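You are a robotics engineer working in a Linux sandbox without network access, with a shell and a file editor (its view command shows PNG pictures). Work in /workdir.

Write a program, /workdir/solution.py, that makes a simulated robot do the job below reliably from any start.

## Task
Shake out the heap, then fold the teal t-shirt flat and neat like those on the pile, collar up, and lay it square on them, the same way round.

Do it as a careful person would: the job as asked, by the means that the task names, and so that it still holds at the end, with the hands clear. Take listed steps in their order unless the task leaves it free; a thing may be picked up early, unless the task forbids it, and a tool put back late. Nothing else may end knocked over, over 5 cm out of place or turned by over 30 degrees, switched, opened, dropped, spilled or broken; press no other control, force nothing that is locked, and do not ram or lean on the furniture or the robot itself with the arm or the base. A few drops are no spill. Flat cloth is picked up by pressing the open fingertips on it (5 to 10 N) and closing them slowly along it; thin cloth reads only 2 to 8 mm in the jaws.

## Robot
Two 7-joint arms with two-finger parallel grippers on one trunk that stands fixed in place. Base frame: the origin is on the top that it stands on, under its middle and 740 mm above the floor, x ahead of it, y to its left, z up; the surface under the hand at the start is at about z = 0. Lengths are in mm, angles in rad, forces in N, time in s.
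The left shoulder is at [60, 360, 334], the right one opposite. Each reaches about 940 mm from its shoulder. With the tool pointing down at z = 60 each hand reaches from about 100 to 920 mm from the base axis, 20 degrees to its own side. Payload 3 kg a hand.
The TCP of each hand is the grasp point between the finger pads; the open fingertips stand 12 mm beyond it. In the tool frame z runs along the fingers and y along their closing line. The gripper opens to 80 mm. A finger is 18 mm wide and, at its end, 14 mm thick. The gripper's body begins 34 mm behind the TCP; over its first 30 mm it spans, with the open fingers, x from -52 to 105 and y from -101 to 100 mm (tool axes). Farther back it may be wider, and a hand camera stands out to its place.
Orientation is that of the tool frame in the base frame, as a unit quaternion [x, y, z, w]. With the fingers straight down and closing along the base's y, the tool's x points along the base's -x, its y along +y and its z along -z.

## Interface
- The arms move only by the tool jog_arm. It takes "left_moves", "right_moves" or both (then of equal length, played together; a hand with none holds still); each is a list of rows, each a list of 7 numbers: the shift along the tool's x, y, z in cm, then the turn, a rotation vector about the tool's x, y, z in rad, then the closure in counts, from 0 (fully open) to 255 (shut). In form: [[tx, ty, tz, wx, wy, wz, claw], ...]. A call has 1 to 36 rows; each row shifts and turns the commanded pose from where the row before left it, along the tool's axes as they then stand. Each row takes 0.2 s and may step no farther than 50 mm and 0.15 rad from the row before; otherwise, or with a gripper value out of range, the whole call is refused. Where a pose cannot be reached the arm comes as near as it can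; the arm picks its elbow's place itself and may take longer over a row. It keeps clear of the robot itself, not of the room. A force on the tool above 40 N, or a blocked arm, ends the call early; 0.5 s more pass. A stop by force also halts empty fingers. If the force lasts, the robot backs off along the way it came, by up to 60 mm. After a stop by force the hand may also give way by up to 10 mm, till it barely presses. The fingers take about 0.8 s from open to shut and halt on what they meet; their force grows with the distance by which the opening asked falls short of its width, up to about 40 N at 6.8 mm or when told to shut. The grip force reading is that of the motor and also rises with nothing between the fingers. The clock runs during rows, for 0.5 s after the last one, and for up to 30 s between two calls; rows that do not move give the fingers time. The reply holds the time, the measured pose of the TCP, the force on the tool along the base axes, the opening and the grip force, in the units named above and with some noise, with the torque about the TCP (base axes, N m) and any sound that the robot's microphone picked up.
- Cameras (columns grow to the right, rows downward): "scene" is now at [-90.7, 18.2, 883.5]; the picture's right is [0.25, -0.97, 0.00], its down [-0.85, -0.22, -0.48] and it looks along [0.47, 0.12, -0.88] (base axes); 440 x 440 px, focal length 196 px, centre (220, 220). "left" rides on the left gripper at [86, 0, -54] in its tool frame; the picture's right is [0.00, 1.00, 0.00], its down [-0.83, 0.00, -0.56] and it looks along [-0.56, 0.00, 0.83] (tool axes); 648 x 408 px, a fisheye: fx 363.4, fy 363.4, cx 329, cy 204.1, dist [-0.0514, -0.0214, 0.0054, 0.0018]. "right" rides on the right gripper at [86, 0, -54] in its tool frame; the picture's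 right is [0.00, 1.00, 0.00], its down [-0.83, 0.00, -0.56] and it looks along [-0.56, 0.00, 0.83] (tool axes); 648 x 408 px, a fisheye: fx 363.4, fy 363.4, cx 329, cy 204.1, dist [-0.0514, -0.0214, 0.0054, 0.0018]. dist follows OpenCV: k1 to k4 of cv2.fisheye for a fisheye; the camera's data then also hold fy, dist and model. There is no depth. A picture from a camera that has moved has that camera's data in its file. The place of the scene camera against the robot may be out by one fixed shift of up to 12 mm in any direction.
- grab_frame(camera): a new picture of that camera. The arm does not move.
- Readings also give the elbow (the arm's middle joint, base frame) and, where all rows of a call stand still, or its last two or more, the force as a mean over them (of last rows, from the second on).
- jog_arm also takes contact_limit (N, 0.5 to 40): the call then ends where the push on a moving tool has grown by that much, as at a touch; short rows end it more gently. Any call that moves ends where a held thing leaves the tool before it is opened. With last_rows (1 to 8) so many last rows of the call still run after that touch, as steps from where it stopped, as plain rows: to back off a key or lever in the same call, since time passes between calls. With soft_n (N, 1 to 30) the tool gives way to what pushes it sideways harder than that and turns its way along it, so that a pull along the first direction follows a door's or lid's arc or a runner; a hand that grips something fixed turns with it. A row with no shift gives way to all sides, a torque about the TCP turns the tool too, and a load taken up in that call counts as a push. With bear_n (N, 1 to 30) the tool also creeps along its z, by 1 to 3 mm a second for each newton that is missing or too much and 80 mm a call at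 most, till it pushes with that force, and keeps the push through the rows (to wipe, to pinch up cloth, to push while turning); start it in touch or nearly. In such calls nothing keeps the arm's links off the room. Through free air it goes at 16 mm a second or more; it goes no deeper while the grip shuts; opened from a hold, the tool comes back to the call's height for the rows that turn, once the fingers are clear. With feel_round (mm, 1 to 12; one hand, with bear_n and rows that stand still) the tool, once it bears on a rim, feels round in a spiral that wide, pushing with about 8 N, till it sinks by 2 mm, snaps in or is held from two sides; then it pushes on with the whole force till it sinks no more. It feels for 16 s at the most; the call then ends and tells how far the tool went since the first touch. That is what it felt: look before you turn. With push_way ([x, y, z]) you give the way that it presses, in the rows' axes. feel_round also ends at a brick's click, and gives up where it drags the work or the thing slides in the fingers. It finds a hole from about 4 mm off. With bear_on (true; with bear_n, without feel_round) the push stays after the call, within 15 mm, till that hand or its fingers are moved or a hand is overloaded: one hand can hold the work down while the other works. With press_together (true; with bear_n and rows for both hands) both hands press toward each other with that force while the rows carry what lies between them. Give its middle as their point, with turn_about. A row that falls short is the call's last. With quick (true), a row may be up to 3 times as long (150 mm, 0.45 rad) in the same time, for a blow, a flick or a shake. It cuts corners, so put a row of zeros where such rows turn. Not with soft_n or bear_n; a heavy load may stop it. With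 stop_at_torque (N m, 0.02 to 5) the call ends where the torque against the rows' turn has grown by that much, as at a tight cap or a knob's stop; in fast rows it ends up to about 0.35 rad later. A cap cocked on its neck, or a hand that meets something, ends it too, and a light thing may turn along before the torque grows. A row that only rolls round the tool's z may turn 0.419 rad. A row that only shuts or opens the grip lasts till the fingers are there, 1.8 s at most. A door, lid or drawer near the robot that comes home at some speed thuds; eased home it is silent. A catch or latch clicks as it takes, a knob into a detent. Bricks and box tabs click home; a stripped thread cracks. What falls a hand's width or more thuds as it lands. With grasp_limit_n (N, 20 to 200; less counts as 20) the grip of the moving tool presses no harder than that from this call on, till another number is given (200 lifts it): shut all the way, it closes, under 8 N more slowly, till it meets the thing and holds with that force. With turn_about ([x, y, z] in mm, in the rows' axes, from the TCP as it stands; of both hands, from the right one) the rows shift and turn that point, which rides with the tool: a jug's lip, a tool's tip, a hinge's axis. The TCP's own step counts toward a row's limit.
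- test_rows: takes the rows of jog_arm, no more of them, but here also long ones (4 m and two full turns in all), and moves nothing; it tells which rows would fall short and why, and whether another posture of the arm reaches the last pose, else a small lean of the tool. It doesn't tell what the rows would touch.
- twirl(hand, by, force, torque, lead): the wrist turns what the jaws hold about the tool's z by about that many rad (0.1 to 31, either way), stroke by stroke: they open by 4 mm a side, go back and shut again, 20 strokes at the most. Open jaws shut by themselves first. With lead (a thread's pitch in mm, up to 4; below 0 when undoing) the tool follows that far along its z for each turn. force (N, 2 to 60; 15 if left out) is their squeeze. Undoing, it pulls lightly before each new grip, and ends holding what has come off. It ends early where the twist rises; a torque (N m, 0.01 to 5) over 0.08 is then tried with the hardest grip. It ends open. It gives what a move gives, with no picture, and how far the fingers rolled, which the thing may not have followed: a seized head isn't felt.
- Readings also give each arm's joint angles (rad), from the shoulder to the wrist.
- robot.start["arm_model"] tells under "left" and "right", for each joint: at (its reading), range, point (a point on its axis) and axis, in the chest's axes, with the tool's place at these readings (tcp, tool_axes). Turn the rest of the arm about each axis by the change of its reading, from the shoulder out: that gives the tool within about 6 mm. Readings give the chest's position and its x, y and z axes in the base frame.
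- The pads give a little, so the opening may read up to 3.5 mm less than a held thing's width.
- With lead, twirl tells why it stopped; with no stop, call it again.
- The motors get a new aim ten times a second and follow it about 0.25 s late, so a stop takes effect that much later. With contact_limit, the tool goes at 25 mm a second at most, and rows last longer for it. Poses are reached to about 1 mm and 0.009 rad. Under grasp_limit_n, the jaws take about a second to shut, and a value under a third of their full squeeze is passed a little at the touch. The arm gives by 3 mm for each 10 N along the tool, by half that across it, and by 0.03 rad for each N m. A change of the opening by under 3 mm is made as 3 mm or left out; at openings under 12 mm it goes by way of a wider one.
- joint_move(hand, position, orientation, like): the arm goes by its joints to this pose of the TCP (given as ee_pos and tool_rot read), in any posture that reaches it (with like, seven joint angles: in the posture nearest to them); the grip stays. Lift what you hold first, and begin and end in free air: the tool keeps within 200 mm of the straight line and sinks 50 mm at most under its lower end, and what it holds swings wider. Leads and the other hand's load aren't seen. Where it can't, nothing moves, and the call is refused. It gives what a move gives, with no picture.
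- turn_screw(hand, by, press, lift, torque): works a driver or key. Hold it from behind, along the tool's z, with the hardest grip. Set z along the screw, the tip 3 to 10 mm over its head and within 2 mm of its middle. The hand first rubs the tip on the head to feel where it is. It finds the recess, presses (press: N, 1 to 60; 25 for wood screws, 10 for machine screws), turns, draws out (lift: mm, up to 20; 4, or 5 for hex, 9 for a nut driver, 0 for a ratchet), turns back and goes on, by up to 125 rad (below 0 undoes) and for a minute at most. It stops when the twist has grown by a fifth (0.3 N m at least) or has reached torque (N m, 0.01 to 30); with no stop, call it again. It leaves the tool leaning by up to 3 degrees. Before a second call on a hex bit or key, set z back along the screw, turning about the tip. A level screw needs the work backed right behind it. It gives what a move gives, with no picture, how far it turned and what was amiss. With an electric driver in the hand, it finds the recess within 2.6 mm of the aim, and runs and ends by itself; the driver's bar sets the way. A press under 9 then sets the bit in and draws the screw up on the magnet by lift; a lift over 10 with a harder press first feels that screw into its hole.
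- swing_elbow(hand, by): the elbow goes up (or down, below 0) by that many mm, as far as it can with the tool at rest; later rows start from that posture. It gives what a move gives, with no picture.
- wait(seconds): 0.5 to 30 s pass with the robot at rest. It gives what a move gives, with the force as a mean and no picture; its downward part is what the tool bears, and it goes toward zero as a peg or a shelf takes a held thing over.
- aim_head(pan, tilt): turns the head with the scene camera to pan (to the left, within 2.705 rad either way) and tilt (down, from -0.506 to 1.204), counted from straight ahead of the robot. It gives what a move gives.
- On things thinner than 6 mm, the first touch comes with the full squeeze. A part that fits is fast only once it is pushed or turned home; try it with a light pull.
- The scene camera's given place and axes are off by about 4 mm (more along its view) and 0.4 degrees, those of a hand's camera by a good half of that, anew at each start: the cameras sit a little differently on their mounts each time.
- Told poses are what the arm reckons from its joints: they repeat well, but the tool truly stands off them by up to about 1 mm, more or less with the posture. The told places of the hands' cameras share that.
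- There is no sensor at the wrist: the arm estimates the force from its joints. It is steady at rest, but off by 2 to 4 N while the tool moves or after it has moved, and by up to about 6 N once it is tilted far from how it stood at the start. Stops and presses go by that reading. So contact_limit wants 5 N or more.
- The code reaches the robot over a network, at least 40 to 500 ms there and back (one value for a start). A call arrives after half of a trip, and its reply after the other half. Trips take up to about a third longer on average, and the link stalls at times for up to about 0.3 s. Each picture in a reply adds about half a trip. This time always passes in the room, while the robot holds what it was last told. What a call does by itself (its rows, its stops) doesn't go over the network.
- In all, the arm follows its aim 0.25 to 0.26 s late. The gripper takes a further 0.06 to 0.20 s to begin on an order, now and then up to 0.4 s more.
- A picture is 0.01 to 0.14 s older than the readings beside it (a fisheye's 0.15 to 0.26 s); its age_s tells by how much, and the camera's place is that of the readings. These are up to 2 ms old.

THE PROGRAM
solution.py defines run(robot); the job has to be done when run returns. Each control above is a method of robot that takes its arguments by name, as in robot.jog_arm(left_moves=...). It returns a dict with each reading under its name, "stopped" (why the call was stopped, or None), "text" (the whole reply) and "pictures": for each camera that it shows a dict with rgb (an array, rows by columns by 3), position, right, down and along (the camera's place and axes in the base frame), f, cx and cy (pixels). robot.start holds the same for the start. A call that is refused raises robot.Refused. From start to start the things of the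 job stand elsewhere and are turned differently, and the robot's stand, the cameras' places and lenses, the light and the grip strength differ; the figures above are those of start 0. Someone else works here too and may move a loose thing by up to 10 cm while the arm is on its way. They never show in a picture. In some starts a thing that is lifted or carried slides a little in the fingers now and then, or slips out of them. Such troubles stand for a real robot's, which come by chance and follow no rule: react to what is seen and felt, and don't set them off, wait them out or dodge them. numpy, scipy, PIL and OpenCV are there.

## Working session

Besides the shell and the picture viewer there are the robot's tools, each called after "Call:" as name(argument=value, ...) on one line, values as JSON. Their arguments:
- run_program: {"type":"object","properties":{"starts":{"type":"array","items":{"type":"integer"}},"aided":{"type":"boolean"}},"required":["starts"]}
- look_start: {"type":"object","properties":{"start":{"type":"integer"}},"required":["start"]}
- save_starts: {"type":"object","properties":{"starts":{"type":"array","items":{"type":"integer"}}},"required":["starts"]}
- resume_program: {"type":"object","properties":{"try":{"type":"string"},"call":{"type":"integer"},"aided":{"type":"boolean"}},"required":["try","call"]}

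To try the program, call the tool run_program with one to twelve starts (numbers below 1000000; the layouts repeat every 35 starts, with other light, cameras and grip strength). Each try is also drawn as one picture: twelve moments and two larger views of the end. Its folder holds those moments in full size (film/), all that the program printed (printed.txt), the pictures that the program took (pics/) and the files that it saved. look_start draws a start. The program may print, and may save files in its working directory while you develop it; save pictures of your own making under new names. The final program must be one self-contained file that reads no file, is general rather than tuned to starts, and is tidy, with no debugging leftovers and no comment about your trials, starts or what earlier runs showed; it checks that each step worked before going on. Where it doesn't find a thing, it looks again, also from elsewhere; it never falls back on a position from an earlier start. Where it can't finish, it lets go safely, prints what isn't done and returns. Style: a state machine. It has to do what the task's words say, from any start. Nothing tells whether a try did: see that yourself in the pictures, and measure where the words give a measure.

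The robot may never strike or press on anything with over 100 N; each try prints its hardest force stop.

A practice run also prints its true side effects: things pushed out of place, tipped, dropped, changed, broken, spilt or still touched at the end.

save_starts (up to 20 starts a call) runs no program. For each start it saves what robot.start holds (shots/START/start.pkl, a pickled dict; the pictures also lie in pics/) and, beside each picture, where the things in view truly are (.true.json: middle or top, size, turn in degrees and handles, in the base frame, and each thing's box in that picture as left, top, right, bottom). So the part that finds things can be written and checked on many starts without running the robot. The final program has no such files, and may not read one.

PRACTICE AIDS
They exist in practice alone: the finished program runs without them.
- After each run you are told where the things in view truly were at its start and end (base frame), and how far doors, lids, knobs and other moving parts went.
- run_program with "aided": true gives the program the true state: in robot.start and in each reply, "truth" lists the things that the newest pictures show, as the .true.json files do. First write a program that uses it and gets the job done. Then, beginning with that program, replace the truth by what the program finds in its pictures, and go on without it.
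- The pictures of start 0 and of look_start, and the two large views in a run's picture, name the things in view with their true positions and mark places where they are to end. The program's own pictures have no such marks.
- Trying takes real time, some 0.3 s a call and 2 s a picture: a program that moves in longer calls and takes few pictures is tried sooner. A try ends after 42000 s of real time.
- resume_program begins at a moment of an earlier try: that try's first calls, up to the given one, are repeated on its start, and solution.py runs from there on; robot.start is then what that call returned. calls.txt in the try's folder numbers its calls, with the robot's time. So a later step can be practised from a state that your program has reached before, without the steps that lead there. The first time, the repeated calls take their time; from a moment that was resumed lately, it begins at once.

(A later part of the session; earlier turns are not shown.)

```bash
cd /workdir && cat src/a_head.py src/b_vision.py
```

```text
"""Shake out the heaped t-shirt, fold it like those on the pile and lay it on them.

A state machine: each state makes one move with the cloth, looks at the result and
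names the next state. Lengths are in mm, angles in rad, all in the base frame.
"""
import collections
import contextlib
import itertools

import cv2
import numpy as np
from scipy.spatial.transform import Rotation

HANDS = ("left", "right")
SIDE = {"left": 1, "right": -1}
OTHER = {"left": "right", "right": "left"}

# The shirt, lying flat. Its own frame starts in the middle of the hem and points to the collar.
BODY_WIDTH = 314
BODY_LENGTH = 432
COLLAR_WIDTH = 94
ARMPIT = 250
CUFF = (325, 225)

# The pile and its board. The pile's frame starts in its middle and points from the collar to the fold.
PILE_SIZE = (222, 184)
PILE_TOP = 51
BOARD_SIZE = (300, 240)
BOARD_MIDDLE = (8, -4)

MOST_STEPS = 180
MOST_TROUBLES = 14


class Trouble(Exception):
    """A step did not go as planned."""


class FellShort(Trouble):
    """An arm could not follow its way."""


class Jolt(Trouble):
    """A move was stopped by what the hand felt."""


class OutOfReach(Trouble):
    """The arms have no good way to make a move."""


# ---------------------------------------------------------------- plane geometry

def heading(angle):
    return np.stack([np.cos(angle), np.sin(angle)], -1)


def bearing(v):
    return np.arctan2(v[..., 1], v[..., 0])


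def norm(v):
    return np.linalg.norm(v, axis=-1)


def unit(v):
    return v / np.maximum(norm(v), 1e-9)[..., None]


def wrap(angle, period=2 * np.pi):
    return (angle + period / 2) % period - period / 2


def to_world(frame, along, across):
    """A frame is (x, y, angle); across counts to the left of its direction."""
    frame = np.asarray(frame, float)
    along, across = np.asarray(along)[..., None], np.asarray(across)[..., None]
    return frame[..., :2] + along * heading(frame[..., 2]) + across * heading(frame[..., 2] + np.pi / 2)


def to_frame(frame, points):
    offset = np.asarray(points, float) - frame[:2]
    return np.stack([offset @ heading(frame[2]), offset @ heading(frame[2] + np.pi / 2)], -1)


def beside(frame, size, points):
    """How far points lie outside a rectangle of this size round the frame's origin."""
    return (abs(to_frame(frame, points[..., :2])) - np.divide(size, 2)).max(-1)


def slid(frame, distance, slant=0.0):
    """The frame moved to its left, by one distance or by each of many, and by a share of that ahead."""
    return np.insert(to_world(frame, slant * abs(distance), distance), 2, frame[2], -1)


def board_under(pile):
    return np.r_[to_world(pile, *BOARD_MIDDLE), pile[2]]


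# ---------------------------------------------------------------- pictures

def project(camera, points):
    """Pixels of points in space; far outside the picture for those that it cannot show."""
    offset = points - np.asarray(camera["position"])
    x, y, z = (offset @ np.asarray(camera[axis]) for axis in ("right", "down", "along"))
    radius = np.hypot(x, y) + 1e-9
    angle = np.arctan2(radius, z)
    if camera.get("model") == "fisheye":
        scale = angle * (1 + sum(k * angle ** (2 * i + 2) for i, k in enumerate(camera["dist"]))) / radius
    else:
        scale = 1 / np.maximum(z, 1e-6)
    pixels = np.stack([camera["cx"] + camera["f"] * scale * x,
                       camera["cy"] + camera.get("fy", camera["f"]) * scale * y], -1)
    return np.where((angle < 1.1)[..., None], pixels, -1e4)


def in_view(camera, pixels):
    """Which pixels lie in the picture and, for a hand's camera, clear of its open fingers."""
    rows, columns = np.shape(camera["rgb"])[:2]
    inside = ((pixels >= 1) & (pixels <= (columns - 2, rows - 2))).all(-1)
    if camera.get("model") != "fisheye":
        return inside
    x, y = np.moveaxis((pixels - (camera["cx"], camera["cy"])) / camera["f"], -1, 0)
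    return inside & ~((y > 0.21) & (abs(x) > 0.3))


class Plan:
    """Pictures redrawn as seen from straight above; columns run along x, rows along y."""

    def __init__(self, cameras, centre, reach, height=0.0, step=2.0):
        self.step = step
        self.origin = np.asarray(centre, float) - reach
        ticks = np.arange(0, 2 * reach, step)
        self.points = self.origin + np.stack(np.meshgrid(ticks, ticks), -1)
        self.rgb = np.zeros(self.points.shape[:2] + (3,), np.float32)
        self.seen = np.zeros(self.points.shape[:2], bool)
        for camera in cameras:
            pixels = project(camera, np.insert(self.points, 2, height, -1)).astype(np.float32)
            fresh = in_view(camera, pixels) & ~self.seen
            self.rgb[fresh] = cv2.remap(np.asarray(camera["rgb"], np.float32), pixels, None, cv2.INTER_LINEAR)[fresh]
            self.seen |= fresh
        self.rgb = cv2.GaussianBlur(self.rgb, (0, 0), 0.8)
        red, green, blue = self.rgb.transpose(2, 0, 1)
        self.teal = self.opened((green - red > 0.15 * (green + red) + 2) & (blue > 0.6 * green), 5)

    def disc(self, size):
        size = 2 * int(size / self.step / 2) + 1
        return cv2.getStructuringElement(cv2.MORPH_ELLIPSE, (size, size))

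    def opened(self, mask, size):
        return cv2.morphologyEx(mask.astype(np.uint8), cv2.MORPH_OPEN, self.disc(size)) > 0

    def grown(self, mask, by):
        return cv2.dilate(mask.astype(np.uint8), self.disc(2 * by)) > 0

    def area(self, mask):
        return mask.sum() * self.step ** 2

    def blobs(self, mask, least):
        """The connected parts of a mask with at least this area, largest first."""
        _, labels, stats, _ = cv2.connectedComponentsWithStats(mask.astype(np.uint8))
        sizes = stats[1:, cv2.CC_STAT_AREA] * self.step ** 2
        return [labels == i + 1 for i in np.argsort(-sizes) if sizes[i] >= least]

    def outline(self, mask):
        contours, _ = cv2.findContours(mask.astype(np.uint8), cv2.RETR_EXTERNAL, cv2.CHAIN_APPROX_NONE)
        return self.origin + self.step * max(contours, key=len)[:, 0]

    def inside(self, polygon):
        corners = np.round((polygon - self.origin) / self.step).astype(np.int32)
        return cv2.fillPoly(np.zeros(self.seen.shape, np.uint8), [corners], 1) > 0

    def hull(self, mask):
        return self.inside(cv2.convexHull(self.points[mask].astype(np.float32))[:, 0])

    def print_on(self, mask):
        """The gears that are printed on the chest: whatever is not teal well inside a piece of cloth."""
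        return self.opened(mask & ~self.teal & ~self.grown(~mask, 8), 9)

    def sample(self, image, points):
        index = np.clip(np.round((points - self.origin) / self.step).astype(int), 0, len(image) - 1)
        return image[index[..., 1], index[..., 0]]


def find_room(plan, cloth, board):
    """For each point of the plan, how far it lies inside the free table top; below 0 outside it."""
    ring = plan.grown(cloth, 70) & ~plan.grown(cloth, 25) & ~board & plan.seen
    colour = np.log(cv2.GaussianBlur(plan.rgb, (0, 0), 1.0) + 8)
    top = np.median(colour[ring], 0)
    light = (colour - top).mean(-1)
    alike = plan.seen & (light > -0.55) & (norm(colour - top - light[..., None]) < 0.12 + 0.25 * norm(top - top.mean()))
    parts = plan.blobs(plan.opened(alike | plan.grown(plan.teal, 25) | board, 45), 150000)
    if not parts:
        raise Trouble("the table is not to be seen")
    bare = max(parts, key=lambda part: (part & ring).sum())
    for hole in plan.blobs(~bare, 0):
        if plan.area(hole) < 20000:
            bare |= hole
    inner, outer = (cv2.distanceTransform(m.astype(np.uint8), cv2.DIST_L2, 5) for m in (bare, ~bare))
    return plan.step * (inner - outer)


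def box(frame, length, width):
    return to_world(frame, np.array([1, 1, -1, -1]) * length / 2, np.array([1, -1, -1, 1]) * width / 2)


def fit_box(points, angle):
    """Frame, length and width of the rectangle that an outline follows, turned about like angle."""
    def misfit(frame):
        local = to_frame(frame, points)
        low, high = np.percentile(local, [4, 96], axis=0)
        return np.minimum(np.minimum(abs(local - low), abs(local - high)).min(-1), 8).mean()

    frame = min((np.array([0, 0, angle + turn]) for turn in np.radians(np.arange(-30, 30, 0.5))), key=misfit)
    local = to_frame(frame, points)
    low, high = np.percentile(local, [2, 98], axis=0)
    frame[:2] = to_world(frame, *(low + high) / 2)
    return frame, *(high - low)


class Cloth:
    """The shirt as one look shows it."""

    def __init__(self, plan, teal):
        self.plan = plan
        self.outline = plan.outline(teal)
        self.mask = plan.inside(self.outline)
        self.middle = plan.points[self.mask].mean(0)
        self.area = plan.area(self.mask)
        self.print = plan.print_on(self.mask)
        self.print_shows = plan.area(self.print) > 1500

    def tip(self, reach):
        """The point of the outline where reach is greatest, and the way in which it points."""
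        tip = self.outline[np.argmax(reach)]
        near = self.plan.points[self.mask & (norm(self.plan.points - tip) < 70)]
        return tip, unit(tip - near.mean(0))

    def find_hem(self):
        """The frame of the edge that looks most like the hem with its two sides, and its misfit."""
        corners = cv2.convexHull(self.outline.astype(np.float32))[:, 0]
        pairs = np.array([(p, q) for p, q in itertools.permutations(corners, 2) if abs(norm(p - q) - BODY_WIDTH) < 45])
        if not len(pairs):
            return None, np.inf
        frames = np.c_[pairs.mean(1), bearing(pairs[:, 0] - pairs[:, 1]) - np.pi / 2]
        misfits = self.hem_misfit(frames)
        if misfits.min() > 12:
            return None, np.inf
        frame = self.squared(frames[np.argmin(misfits)], {1: OPEN_SIDE, -1: OPEN_SIDE})
        return frame, min(misfits.min(), self.hem_misfit(frame[None])[0])

    def hem_misfit(self, frames):
        """How far the outline is, on average, from that of an open shirt's lower half at these frames."""
        sides, half = np.arange(15, 190, 25), BODY_WIDTH / 2 - 2
        stations = to_world(frames[:, None], np.r_[np.zeros(13), sides, sides],
                            np.r_[np.linspace(-half, half, 13), 0 * sides + half, 0 * sides - half])
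        edge = np.where(self.mask, *(cv2.distanceTransform(m.astype(np.uint8), cv2.DIST_L2, 5) for m in (self.mask, ~self.mask)))
        misfit = np.minimum(self.plan.sample(edge, stations) * self.plan.step, 40).mean(-1)
        along, across = (grid.ravel() for grid in np.meshgrid((40, 100, 160), (-120, -60, 0, 60, 120)))
        return misfit + 5 * (~self.plan.sample(self.mask, to_world(frames[:, None], along, across))).sum(-1)

    def side(self, frame, sign, along):
        """How far the cloth reaches out to one side of the frame at these places along it."""
        local = to_frame(frame, self.outline)
        return np.where(abs(local[:, 0] - np.asarray(along)[:, None]) < 3, sign * local[:, 1], -500).max(-1)

    def end(self, frame, sign, across):
        """Where the cloth ends (sign 1) or begins (-1) along the frame at these places across it."""
        local = to_frame(frame, self.outline)
        return sign * np.where(abs(local[:, 1] - np.asarray(across)[:, None]) < 3, sign * local[:, 0], -900).max(-1)

    def squared(self, frame, sides):
        """The frame moved to the middle of the hem and aimed at the collar.

        sides names the edges to go by, as sign: (slope, half width at the hem).
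        """
        along = np.arange(30, 210, 10)
        for _ in range(3):
            lines = [sign * (straight(along, self.side(frame, sign, along)) - line) for sign, line in sides.items()]
            slope, shift = np.clip(np.mean(lines, 0), (-0.15, -40), (0.15, 40))
            hem = np.clip(np.median(self.end(frame, -1, np.arange(-60, 61, 10))), -60, 60)
            frame = np.r_[to_world(frame, hem, shift), frame[2] + np.arctan(slope)]
        collar = self.collar(frame)
        whole = (abs(collar[0] - collar[1] - (0, COLLAR_WIDTH)) < 9).all()
        return frame + (0, 0, whole * collar[:, 1].mean() / BODY_LENGTH)

    def is_cuff(self, tip):
        """Whether a second corner lies a sleeve's width from this one."""
        disc = self.plan.disc(36)
        filled = cv2.filter2D(self.mask.astype(np.float32), -1, disc / disc.sum())
        beside_tip = self.outline[abs(norm(self.outline - tip) - 92) < 20]
        return (self.plan.sample(filled, beside_tip) < 0.42).any()

    def collar(self, frame):
        """The two points where the collar stands out farthest, in the frame's terms."""
        local = to_frame(frame, self.outline)
        halves = (local[(sign * local[:, 1] > 15) & (sign * local[:, 1] < 85)] for sign in (1, -1))
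        return np.array([half[np.argmax(half[:, 0])] if len(half) else (0, 0) for half in halves])


def straight(x, y):
    """Slope and offset of a line through points, heedless of a few stray ones."""
    first, second = np.triu_indices(len(x), 3)
    slope = np.median((y[second] - y[first]) / (x[second] - x[first]))
    return np.array([slope, np.median(y - slope * x)])
```

```bash
cd /workdir && cat src/c_model.py src/d_arms.py src/e_strokes.py
```

```text
# ---------------------------------------------------------------- what the arms can do
# A pose is (x, y, z, yaw, lean, roll). With all angles 0 the fingers point down and close along y;
# lean tilts the tool about its closing line, camera upward, and roll tilts it across that line.

SHOULDER = {hand: np.array([60.0, 360.0 * SIDE[hand], 334.0]) for hand in HANDS}
UPPER_ARM, FOREARM, WRIST_OFFSET, WRIST_TO_TCP = 327, 393, 88, 207
WRIST_REACH = (200, 715)
NEAREST_PRESS = 250  # nearer to its shoulder than this, an arm is too stiff to press gently
TWIST_RANGE = (-2.07, 3.64)
COLUMNS = ((0, 0, 450, 38), (60, 360, 334, 72), (60, -360, 334, 72))  # post and shoulders: x, y, top, radius
LEANS = (0.0, 0.2, 0.4, -0.17, -0.35)
HAND_BALLS = np.array([[0, 0, -145, 48], [0, 0, -95, 48], [0, 68, -66, 42], [0, -68, -66, 42],
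                       [78, 0, -62, 36], [0, 0, -12, 28]], float)
BALL_RADII = np.r_[75, 72, 62, 58, 58, 56, 50, HAND_BALLS[:, 3]]
BALL_SWING = np.r_[0, 0, 30, 75, 115, 75, 0, np.zeros(len(HAND_BALLS))]
HAND_UNDERSIDE = np.array([[0, 100, -34], [0, -100, -34], [-45, 0, -34], [100, 0, -34], [0, 30, 10], [0, -30, 10]], float)
CAMERA_MOUNT = np.array([86, 0, -54.0])
ENOUGH = 40
ALIKE = (30, 30, 30, 0.2, 0.1, 0.1)  # poses that differ by less count as the same


def tool_axes(poses):
    """The tool's x, y and z in the base frame, as rows."""
    yaw, lean, roll = (np.asarray(poses, float)[..., i, None] for i in (3, 4, 5))
    ahead = np.concatenate([np.cos(yaw), np.sin(yaw), 0 * yaw], -1)
    across = np.concatenate([-np.sin(yaw), np.cos(yaw), 0 * yaw], -1)
    up = np.array([0, 0, 1.0])
    x, z = up * np.sin(lean) - ahead * np.cos(lean), -ahead * np.sin(lean) - up * np.cos(lean)
    return np.stack([x, across * np.cos(roll) + z * np.sin(roll), z * np.cos(roll) - across * np.sin(roll)], -2)


def twist_of(hand, poses):
    """How far the last joint has the tool turned, counted toward the other arm."""
    return -SIDE[hand] * (poses[..., 3] - bearing(poses[..., :2] - SHOULDER[hand][:2]))


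def arm_shape(hand, poses, obstacle):
    """Balls (x, y, z, radius) that cover the arm in these poses, and its slack to its limits in mm."""
    axes = tool_axes(poses)
    tcp, fingers, shoulder = poses[..., :3], axes[..., 2, :], SHOULDER[hand]
    flange = tcp - WRIST_TO_TCP * fingers
    out = flange - shoulder
    wrist = flange - WRIST_OFFSET * unit(out - (out * fingers).sum(-1, keepdims=True) * fingers)
    span = norm(wrist - shoulder)
    way = unit(wrist - shoulder)
    left = unit(np.cross([0, 0, 1.0], out))
    along = np.clip((span ** 2 + UPPER_ARM ** 2 - FOREARM ** 2) / (2 * span), -UPPER_ARM, UPPER_ARM)[..., None]
    elbow = shoulder + along * way + np.sqrt(UPPER_ARM ** 2 - along ** 2) * np.cross(way, left)
    bulge = -SIDE[hand] * left
    links = [shoulder + 0 * elbow, elbow, 0.67 * elbow + 0.33 * wrist, 0.33 * elbow + 0.67 * wrist + 40 * bulge,
             wrist, wrist + 72 * bulge, flange]
    centres = np.concatenate([np.stack(links, -2), tcp[..., None, :] + HAND_BALLS[:, :3] @ axes], -2)
    # The forearm swings wide where the wrist is nearly straight and the hand tilted, or the elbow tightly bent.
    bend = (np.cross(unit(wrist - elbow), fingers) * left).sum(-1)
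    swing = np.arctan2(abs((fingers * left).sum(-1)) + 0.02, bend - 0.03)
    radii = BALL_RADII + np.clip(np.maximum(swing - 0.2, (218 - span) / 10), 0, 1)[..., None] * BALL_SWING
    twist = twist_of(hand, poses)
    limits = [span - WRIST_REACH[0], 2 * (WRIST_REACH[1] - span), 35 * (2.3 - swing),
              norm(tcp[..., :2] - shoulder[:2]) + np.maximum(tcp[..., 2] - 25, 0) - NEAREST_PRESS,
              200 * (twist - TWIST_RANGE[0]), 200 * (TWIST_RANGE[1] - twist),
              obstacle(tcp[..., None, :] + HAND_UNDERSIDE @ axes).min(-1)]
    for x, y, top, radius in COLUMNS:
        away = np.hypot(norm(centres[..., :2] - (x, y)), np.maximum(centres[..., 2] - top, 0)) - radii - radius
        limits.append(away[..., len(links) - 1 if (x, y) == tuple(shoulder[:2]) else 1:].min(-1))
    return np.concatenate([centres, radii[..., None]], -1), np.min(limits, 0)


def clearance(balls, others):
    here, there = balls[..., :3], others[..., :3]
    squares = (here ** 2).sum(-1)[..., :, None] + (there ** 2).sum(-1)[..., None, :] - 2 * here @ there.swapaxes(-1, -2)
    return (np.sqrt(np.maximum(squares, 0)) - balls[..., :, None, 3] - others[..., None, :, 3]).min((-1, -2))


def stroke(*stops):
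    """Way points of one grip, each given as (place, height, direction of the closing line).

    A way point's last number, at first 0, turns the fingertips to the left of that direction.
    """
    rows = [np.stack(np.broadcast_arrays(place[..., 0], place[..., 1], height, closing, 0), -1) for place, height, closing in stops]
    return np.stack(np.broadcast_arrays(*rows), -2)


def ways_to_hold(hand, path, turns, obstacle, held):
    """Each way of turning and leaning the hand along a stroke, as (poses, balls, slack, cost)."""
    # High up and far out, the fingers point outward to reach farther.
    out = path[..., :3] + (0, 0, WRIST_TO_TCP) - SHOULDER[hand]
    tilt = np.clip((norm(out) - 680) / 200, 0, 0.6) * np.clip((path[..., 2] - 120) / 150, 0, 1)
    # Near its shoulder, a hand that leaned back would straighten the wrist.
    far_out = np.clip((norm(out[..., :2]) - 380) / 100, 0, 1)
    for turn in turns:
        yaw = path[..., 3] + turn - np.pi / 2
        if held is None:
            twists = twist_of(hand, np.concatenate([path[..., :3], yaw[..., None]], -1))
            off_middle = -SIDE[hand] * ((twists.max(-1) + twists.min(-1)) / 2 - np.mean(TWIST_RANGE))
            half_turns = [-np.floor(off_middle / np.pi) - more for more in (0, 1)]
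        else:
            half_turns = [np.round((held[3] - yaw[..., 0]) / np.pi)]
        for half_turn, lean in itertools.product(half_turns, LEANS):
            turned = yaw + np.pi * half_turn[..., None]
            leans = lean + path[..., 4] * np.cos(turned - yaw) if path[..., 4].any() else np.maximum(lean, lean * far_out)
            tilts = leans[..., None] * (1, 0) - tilt[..., None] * heading(bearing(out) - turned)
            poses = np.concatenate([path[..., :3], turned[..., None], tilts], -1)
            balls, slack = arm_shape(hand, poses, obstacle)
            cost = 12 * abs(lean) + 25 * abs(turn) + abs(twist_of(hand, poses) - 0.5).mean(-1)
            cost -= 40 * np.minimum(leans + 0.5 * far_out, 0).min(-1)
            yield poses, balls, np.minimum(slack.min(-1), ENOUGH), cost


def best_hold(paths, obstacle, turns=None, hands=None, held=None, shunned=()):
    """The best hands, turns and leans for strokes that are played together, for many candidates.

    Gives a score for each candidate (about the least slack in mm) and each hand's poses, which
    are NaN for a hand that takes no part. turns lists for each stroke by what angles its closing
    line may be changed; held gives the present poses of hands that already hold the cloth;
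    shunned lists pinches that have failed, each as the hands' poses.
    """
    best = np.full(len(paths[0]), -np.inf)
    chosen = {hand: np.full(paths[0].shape[:-1] + (6,), np.nan) for hand in HANDS}
    for order in [hands] if hands else itertools.permutations(HANDS, len(paths)):
        options = [list(ways_to_hold(hand, path, free, obstacle, held[hand] if held else None))
                   for hand, path, free in zip(order, paths, turns or [[0]] * 2)]
        for choice in itertools.product(*options):
            poses, balls, slacks, costs = zip(*choice)
            cost = sum(costs)
            for pinch, (hand, way) in itertools.product(shunned, zip(order, poses)):
                cost = cost + 12 * (abs(way[:, 1] - pinch.get(hand, np.inf)) < ALIKE).all(-1)
            score = np.min(slacks, 0) - cost
            hopeful = np.flatnonzero(score > best)
            if len(order) == 2 and len(hopeful):
                apart = clearance(balls[0][hopeful], balls[1][hopeful]).min(-1)
                score[hopeful] = np.minimum(score[hopeful], apart - cost[hopeful])
            better = score > best
            best[better] = score[better]
            for hand in HANDS:
                chosen[hand][better] = poses[order.index(hand)][better] if hand in order else np.nan
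    return best, chosen


def search(room_for, arms_for, angles):
    """Frames on the table with their scores, best first: a coarse sweep, then tries round the best."""
    frames = np.array(list(itertools.product(np.arange(60, 780, 20), np.arange(-480, 480, 20), angles)))
    frames = frames[np.argsort(-room_for(frames))[:700]]
    scores = room_for(frames) + arms_for(frames)
    random = np.random.default_rng(0)
    for spread in (16, 8):
        best = np.repeat(frames[np.argsort(-scores)[:25]], 10, 0)
        tries = best + random.normal(0, (spread, spread, spread / 200), best.shape)
        frames, scores = np.r_[frames, tries], np.r_[scores, room_for(tries) + arms_for(tries)]
    order = np.argsort(-scores)
    return frames[order], scores[order]


# ---------------------------------------------------------------- moving the arms

PARKED = {hand: np.array([340, 540 * SIDE[hand], 380, 0.3 * SIDE[hand], 0, 0]) for hand in HANDS}
SHUT = 255
PRESS_DEPTH = 1.8  # aiming this far past the first touch presses with 5 to 8 N


def claw_for(opening):
    return round(SHUT * (1 - opening / 80))


def route(hand, start, goal, bulge):
    """Poses from start to goal in a sweep round the shoulder, bulging (outward, upward) half way."""
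    ends = np.array([start, goal], float)
    offsets = ends[:, :2] - SHOULDER[hand][:2]
    ends[:, :2] = np.c_[norm(offsets), bearing(offsets)]
    share = np.linspace(0, 1, 13)[:, None]
    poses = ends[0] + share * (ends[1] - ends[0]) + 4 * share * (1 - share) * [bulge[0], 0, bulge[1], 0, 0, 0]
    poses[:, :2] = SHOULDER[hand][:2] + poses[:, :1] * heading(poses[:, 1])
    return poses


def padded(poses, before, after):
    return np.pad(poses, ((before, after), (0, 0)), "edge")


def raised(pose, by):
    return pose + np.multiply.outer(by, (0, 0, 1, 0, 0, 0))


def part(stops, start, end=None):
    return {hand: way[start:end] for hand, way in stops.items()}


class Arms:
    def __init__(self, robot, obstacle):
        self.robot, self.obstacle = robot, obstacle
        self.reading = robot.start
        self.pose = {hand: self.measured(hand) for hand in HANDS}
        self.claw = {hand: 0 for hand in HANDS}
        self.last_pinch = {}

    def measured(self, hand):
        place = np.array(self.reading[hand + "_ee_pos"], float)
        x, y, _ = Rotation.from_quat(self.reading[hand + "_tool_rot"]).as_matrix().T
        about = bearing(place - SHOULDER[hand]) + SIDE[hand] * self.reading[hand + "_joint angles"][6]
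        lean = np.arcsin(x[2])
        return np.r_[place, about + wrap(bearing(-x) - about), lean, np.arcsin(np.clip(-y[2] / np.cos(lean), -1, 1))]

    def holds(self, hand):
        return self.claw[hand] == SHUT and self.reading[hand + "_width"] > 0.7

    def check_hold(self, hands):
        for hand in hands:
            if not self.holds(hand):
                raise Trouble(f"the {hand} hand has no cloth")

    def play(self, paths, claws=None, **options):
        """Go through these poses, one a row, and check that the last is reached."""
        count = len(next(iter(paths.values())))
        moves = {}
        for hand, path in paths.items():
            poses = np.vstack([self.pose[hand], path])
            axes = tool_axes(poses)
            shifts = np.einsum("nij,nj->ni", axes[:-1], np.diff(poses[:, :3], axis=0)) / 10
            turns = Rotation.from_matrix(axes[:-1] @ axes[1:].swapaxes(1, 2)).as_rotvec()
            closures = np.broadcast_to(self.claw[hand] if claws is None else claws, count)
            moves[hand] = [[*map(float, row), int(closure)] for row, closure in zip(np.c_[shifts, turns], closures)]
        for first in range(0, count, 36):
            last = min(first + 36, count) - 1
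            self.reading = self.robot.jog_arm(**{hand + "_moves": moves[hand][first:last + 1] for hand in paths}, **options)
            astray = False
            for hand, path in paths.items():
                now = self.measured(hand)
                self.claw[hand] = moves[hand][last][6]
                self.pose[hand] = np.r_[now[:3], path[last][3:]]
                astray |= "bear_n" not in options and norm(now[:3] - path[last][:3]) > 15
                astray |= norm(wrap(now[3:] - path[last][3:])) > 0.07
            stop = self.reading["stopped"]
            if stop or astray:
                self.pose.update({hand: self.measured(hand) for hand in paths})
                if not stop:
                    raise FellShort("a hand fell short of its way")
                raise Jolt(stop) if "the tool" in stop else Trouble(stop)

    def stand(self, hands, claws, **options):
        self.play({hand: np.tile(self.pose[hand], (len(claws), 1)) for hand in hands}, claws, **options)

    def move(self, stops, claw=None, step=46.0, rest=0):
        """Go through way points at a steady pace, both hands in time with each other."""
        ways = np.array([np.vstack([self.pose[hand], way]) for hand, way in stops.items()])
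        legs = np.diff(ways, axis=1)
        rows = np.maximum(norm(legs[..., :3]) / step, abs(legs[..., 3:]).sum(-1) / 0.14).max(0)
        clock = np.r_[0, np.cumsum(rows + 1e-6)]
        ticks = np.linspace(0, clock[-1], int(np.ceil(clock[-1])) + 1)[1:]
        self.play({hand: padded(np.stack([np.interp(ticks, clock, column) for column in way.T], -1), 0, rest)
                   for hand, way in zip(stops, ways)}, claw)

    def travel(self, goals, claw=None):
        """Bring empty hands to these poses by a way that keeps the arms clear of each other."""
        routes = {}
        for hand in HANDS:
            start = self.pose[hand]
            if hand not in goals:
                routes[hand] = [start[None]]
                continue
            routes[hand] = [route(hand, start, goals[hand], bulge) for bulge in ((0, 0), (0, 70), (70, 40), (0, 220))]
            routes[hand].append(np.r_[route(hand, start, PARKED[hand], (0, 70)), route(hand, PARKED[hand], goals[hand], (0, 70))])
        best, best_score = None, -np.inf
        for left, right in itertools.product(routes["left"], routes["right"]):
            for waits in ((0, 0), (len(right), 0), (0, len(left))):
                total = max(len(left) + waits[0], len(right) + waits[1])
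                ways = {hand: padded(way, wait, total - wait - len(way)) for hand, way, wait in zip(HANDS, (left, right), waits)}
                (left_balls, left_slack), (right_balls, right_slack) = (arm_shape(h, ways[h], self.obstacle) for h in HANDS)
                slack = np.minimum(np.minimum(left_slack, right_slack), clearance(left_balls, right_balls))
                slack -= np.minimum(np.linspace(slack[0], slack[-1], total), ENOUGH) - ENOUGH
                length = np.max([norm(np.diff(way[:, :3], axis=0)) for way in ways.values()], 0).sum()
                score = min(slack.min(), ENOUGH - 1) - length / 60
                if score > best_score:
                    best, best_score = ways, score
        self.move({hand: best[hand] for hand in goals}, claw)

    def go_upright(self, hand, pose):
        """Go to a pose by the joints, ending with the elbow above the line from shoulder to wrist."""
        inward = -SIDE[hand] * bearing(pose[:2] - SHOULDER[hand][:2])
        like = [inward, 0.0, 0.0, 2.6, -0.1, 0.3, -twist_of(hand, pose)]
        try:
            self.reading = self.robot.joint_move(hand=hand, position=pose[:3].tolist(), like=[float(q) for q in like],
                                                 orientation=Rotation.from_matrix(tool_axes(pose).T).as_quat().tolist())
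        except self.robot.Refused:
            return
        self.pose[hand] = self.measured(hand)

    def straighten(self, hands):
        """The elbows wander sideways from move to move; set them upright again."""
        for hand in hands:
            if abs(self.reading[hand + "_joint angles"][2]) > 0.6:
                self.go_upright(hand, self.pose[hand])

    def approach(self, goals):
        """Bring empty hands to these poses; the last way to close quarters is made with upright elbows."""
        gap = goals["left"][:2] - goals["right"][:2] if len(goals) == 2 else np.array([np.inf, 0])
        if norm(gap) > 220:
            return self.travel(goals)
        self.travel({hand: goals[hand] + np.r_[40 * SIDE[hand] * unit(gap), 0, 0, 0, 0] for hand in HANDS})
        for hand in HANDS:
            self.go_upright(hand, goals[hand])
        self.move({hand: [goals[hand]] for hand in HANDS})

    def jerk(self, hands, depth):
        """Shake what these hands hold, down and up again."""
        with contextlib.suppress(FellShort):
            self.play({hand: raised(self.pose[hand], -depth * np.array([1, 0, 1, 0, 1, 0, 0, 0])) for hand in hands}, quick=True)

    def pull_taut(self, force):
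        """Draw the hands apart until the cloth between them pulls with this force."""
        line = unit(self.pose["left"][:3] - self.pose["right"][:3])
        for _ in range(5):
            if np.subtract(self.reading["right_force"], self.reading["left_force"]) @ line / 2 < force:
                with contextlib.suppress(FellShort):
                    self.move({hand: [self.pose[hand] + np.r_[10 * SIDE[hand] * line, 0, 0, 0]] for hand in HANDS})

    def touch_down(self, hands):
        """Lower these hands slowly until each has touched."""
        for _ in range(5):
            try:
                self.play({hand: raised(self.pose[hand], -0.3 * np.arange(1, 37)) for hand in hands}, contact_limit=6)
            except Jolt as touch:
                hands = [hand for hand in hands if f"{hand} hand" not in str(touch)]
            if not hands:
                return
        raise Trouble("the fingers found nothing to press on")

    def pinch(self, stops, opening):
        """Come down on the cloth from the first way point toward the second, press and close along it."""
        claw = claw_for(opening)
        self.last_pinch = {hand: way[1] for hand, way in stops.items()}
        self.approach({hand: stops[hand][0] if hand in stops else PARKED[hand] for hand in HANDS if not self.holds(hand)})
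        with contextlib.suppress(Jolt):
            self.move({hand: raised(pose, [4 + 6 * abs(pose[4])]) for hand, pose in self.last_pinch.items()}, claw, step=30.0)
        self.touch_down(list(stops))
        depths = PRESS_DEPTH * np.array([0.3, 0.7, 1, 1, 1, 1, 1, 1])
        try:
            self.play({hand: raised(self.pose[hand], -depths) for hand in stops}, np.pad(np.linspace(claw, SHUT, 4), (3, 1), "edge"))
        except Jolt:
            self.stand(stops, [SHUT] * 3)
        self.check_hold(stops)

    def let_go(self, stops, opening=28):
        """Open the fingers a little and leave by these way points, as far as the arms can."""
        self.stand(stops, [claw_for(opening)])
        with contextlib.suppress(FellShort):
            self.move(stops, step=35.0)

    def release(self, hands):
        """From wherever they are: set down what these hands hold, open them and lift them clear."""
        laden = [hand for hand in hands if self.holds(hand) and self.pose[hand][2] > 200]
        if laden:
            with contextlib.suppress(Trouble):
                self.move({hand: raised(self.pose[hand], 150 - self.pose[hand][2])[None] for hand in laden})
        self.let_go({hand: raised(self.pose[hand], max(200 - self.pose[hand][2], 0))[None] for hand in hands}, 40)


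# ---------------------------------------------------------------- strokes with the cloth
# Each takes an array of frames and gives, for each hand that it needs, the way points for every frame.

PRESS = 16       # height of the TCP when the fingertips just meet flat cloth
CLEAR = 110      # height at which a hand is clear of it
TAKEN_UP = 13    # by so much a crease comes out nearer than half way between pinch and landing
MOST_SLANT = 0.4  # the fingertips can take the board along its edge by this share of their push
TOE_IN = 0.17     # fingertips that turn inward keep the side folds of the hanging shirt shut
CUFF_SPAN = 420
PACKET_SIZE = (228, 180)
LAYING = ((-150, 214), (-36, 122), (69, 42), (89, 26), (109, 51), (109, 116))  # the hands' way along and above the pile
OPEN_SIDE = (0.0, BODY_WIDTH / 2)
FOLDED_SIDE = (0.015, 83)  # slope and half width at the hem: narrower there, as the lower half lies hidden


def flip_stroke(frames, start, end, closing, land, parts):
    """Pinch at start, carry the cloth over in an arch to end and leave it there."""
    start, end, closing = to_world(frames, *start), to_world(frames, *end), frames[:, 2] + closing
    half = (end - start) / 2
    arch = [(start + half * (1 - np.cos(t)), PRESS + (land - PRESS) * t / np.pi + 0.65 * norm(half) * np.sin(t), closing)
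            for t in np.linspace(0, np.pi, parts + 1)]
    beyond = end + 18 * unit(half)
    return stroke((start, CLEAR, closing), *arch, (beyond, land + 25, closing), (beyond, CLEAR, closing))


def brush_stroke(frames, sign):
    """Sweep outward over a sleeve, just above flat cloth."""
    start, end, closing = to_world(frames, 335, sign * 100), to_world(frames, 295, sign * 255), frames[:, 2] + sign * 0.25
    return stroke((start, CLEAR, closing), (start, PRESS + 3, closing), (end, PRESS + 1, closing), (end, CLEAR, closing))


def side_strokes(frames, sign, corner, sleeve, wider=0, parts=3):
    """Fold one side in; corner and sleeve are (along, out to that side)."""
    strokes = []
    for (along, out), land in ((corner, 26), (sleeve, 32)):
        half_way = np.polyval(FOLDED_SIDE, along) + wider + TAKEN_UP
        strokes.append(flip_stroke(frames, (along, sign * out), (along, sign * (2 * half_way - out)), np.pi / 2, land, parts))
    return strokes


def side_turns(sign):
    return [(0, sign * np.pi / 4), (0, -sign * np.pi / 4)]


def half_strokes(frames, grips, crease, parts=4):
    """Fold the hem up about a crease; grips are (along, across)."""
    return [flip_stroke(frames, (along, across), (2 * (crease - 8) - along, 1.06 * across), 0, 42, parts) for along, across in grips]


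def lay_strokes(frames, grips, closing, lift, start, end):
    """Take two grips from where they are, let the cloth hang between them and lay it out.

    start and end are (along, height, half span) in the frames; the first grip ends on their right.
    """
    middle, line = np.mean(grips, 0), bearing(grips[0] - grips[1])
    turn = wrap(frames[:, 2] - np.pi / 2 - line)
    over = to_world(frames, start[0], 0)
    stops = [(middle + share * (over - middle), height, line + share * turn,
              (1 - share) * norm(grips[0] - grips[1]) / 2 + share * start[2], share * turn)
             for share, height in ((0.15, 0.4 * lift), (0.45, 0.85 * lift), (0.75, lift), (1, lift))]
    for share in (0, 0.33, 0.67, 1):
        along, height, span = np.add(start, share * np.subtract(end, start))
        stops.append((to_world(frames, along, 0), height, line + turn, span, turn))
    strokes = []
    for grip, angle, side in zip(grips, closing, (1, -1)):
        way = [(place + side * np.asarray(span)[..., None] * heading(across), height, angle + turned)
               for place, height, across, span, turned in stops]
        away = way[-1][0] + 20 * np.sign(end[0] - start[0]) * heading(frames[:, 2])
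        strokes.append(stroke((grip, CLEAR, angle), (grip, PRESS, angle), *way, (away, 50, angle + turn), (away, CLEAR, angle + turn)))
    return strokes


def turn_over_strokes(frames, grips, closing):
    """Hang the shirt from the left and right corner of its hem and lay it on its other face."""
    span = min(norm(grips[0] - grips[1]) + 15, BODY_WIDTH - 18) / 2
    return lay_strokes(frames, grips, [closing] * 2, 480, (BODY_LENGTH + 20, 440, span), (14, 22, span))


def hem_turns():
    return [(0, -np.pi / 4, np.pi / 2), (0, np.pi / 4, np.pi / 2)]


def carry_strokes(packets, piles, width=PACKET_SIZE[1]):
    """Hang the folded shirt from the corners of its fold and lay it on the pile, collar first.

    A packet's frame starts in the middle of its fold and points to its collar.
    """
    packets, piles = np.broadcast_arrays(packets, piles)
    lifted = np.c_[to_world(packets, 170, 0), packets[:, 2]]
    over = np.c_[to_world(piles, LAYING[0][0], 0), packets[:, 2] + wrap(piles[:, 2] - packets[:, 2])]
    piles = np.c_[piles[:, :2], over[:, 2]]
    stops = [(packets, 10, CLEAR), (packets, 10, PRESS + 7), (packets, 60, 150),
             *((lifted + share * (over - lifted), 0, PILE_TOP + PILE_SIZE[0] + 50) for share in (0, 0.33, 0.67, 1)),
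             *((piles, along, PILE_TOP + height) for along, height in LAYING)]
    strokes = []
    for sign in (1, -1):
        path = stroke(*((to_world(frames, along, sign * (width / 2 - 18)), height, frames[:, 2]) for frames, along, height in stops))
        path[:, 2:, 4] = -sign * TOE_IN
        strokes.append(path)
    return strokes


def board_push(pile, goal, hands):
    """The score, the hand and the poses of the best way to slide the pile's board toward a frame beside it.

    Both fingertips push against its edge, and the hand leans away from the pile.
    """
    ahead, aside = to_frame(pile, goal[:2])
    sign, slant = np.sign(aside), np.clip(ahead / abs(aside), -MOST_SLANT, MOST_SLANT)
    start = -BOARD_SIZE[1] / 2 - 10
    end = start + abs(aside)
    stops = [(start - 25, 170), (start - 25, 30), (start - 25, 16.5), (end, 16.5), (end - 25, 26), (end - 40, 170)]
    options = []
    for hand, half_turns in itertools.product(hands, range(-3, 4)):
        camera_ahead = half_turns % 2
        yaw, lean = pile[2] + np.pi * (sign / 2 + half_turns), 0.55 if camera_ahead else -0.4
        poses = np.array([[*to_world(board_under(pile), slant * gone, sign * gone), height, yaw, lean, 0] for gone, height in stops])
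        slack = arm_shape(hand, poses, lambda points: ENOUGH + points[..., 2])[1].min()
        options.append((min(slack, 15) + 2 - 4 * camera_ahead, hand, poses))
    return max(options, key=lambda option: option[0])
```

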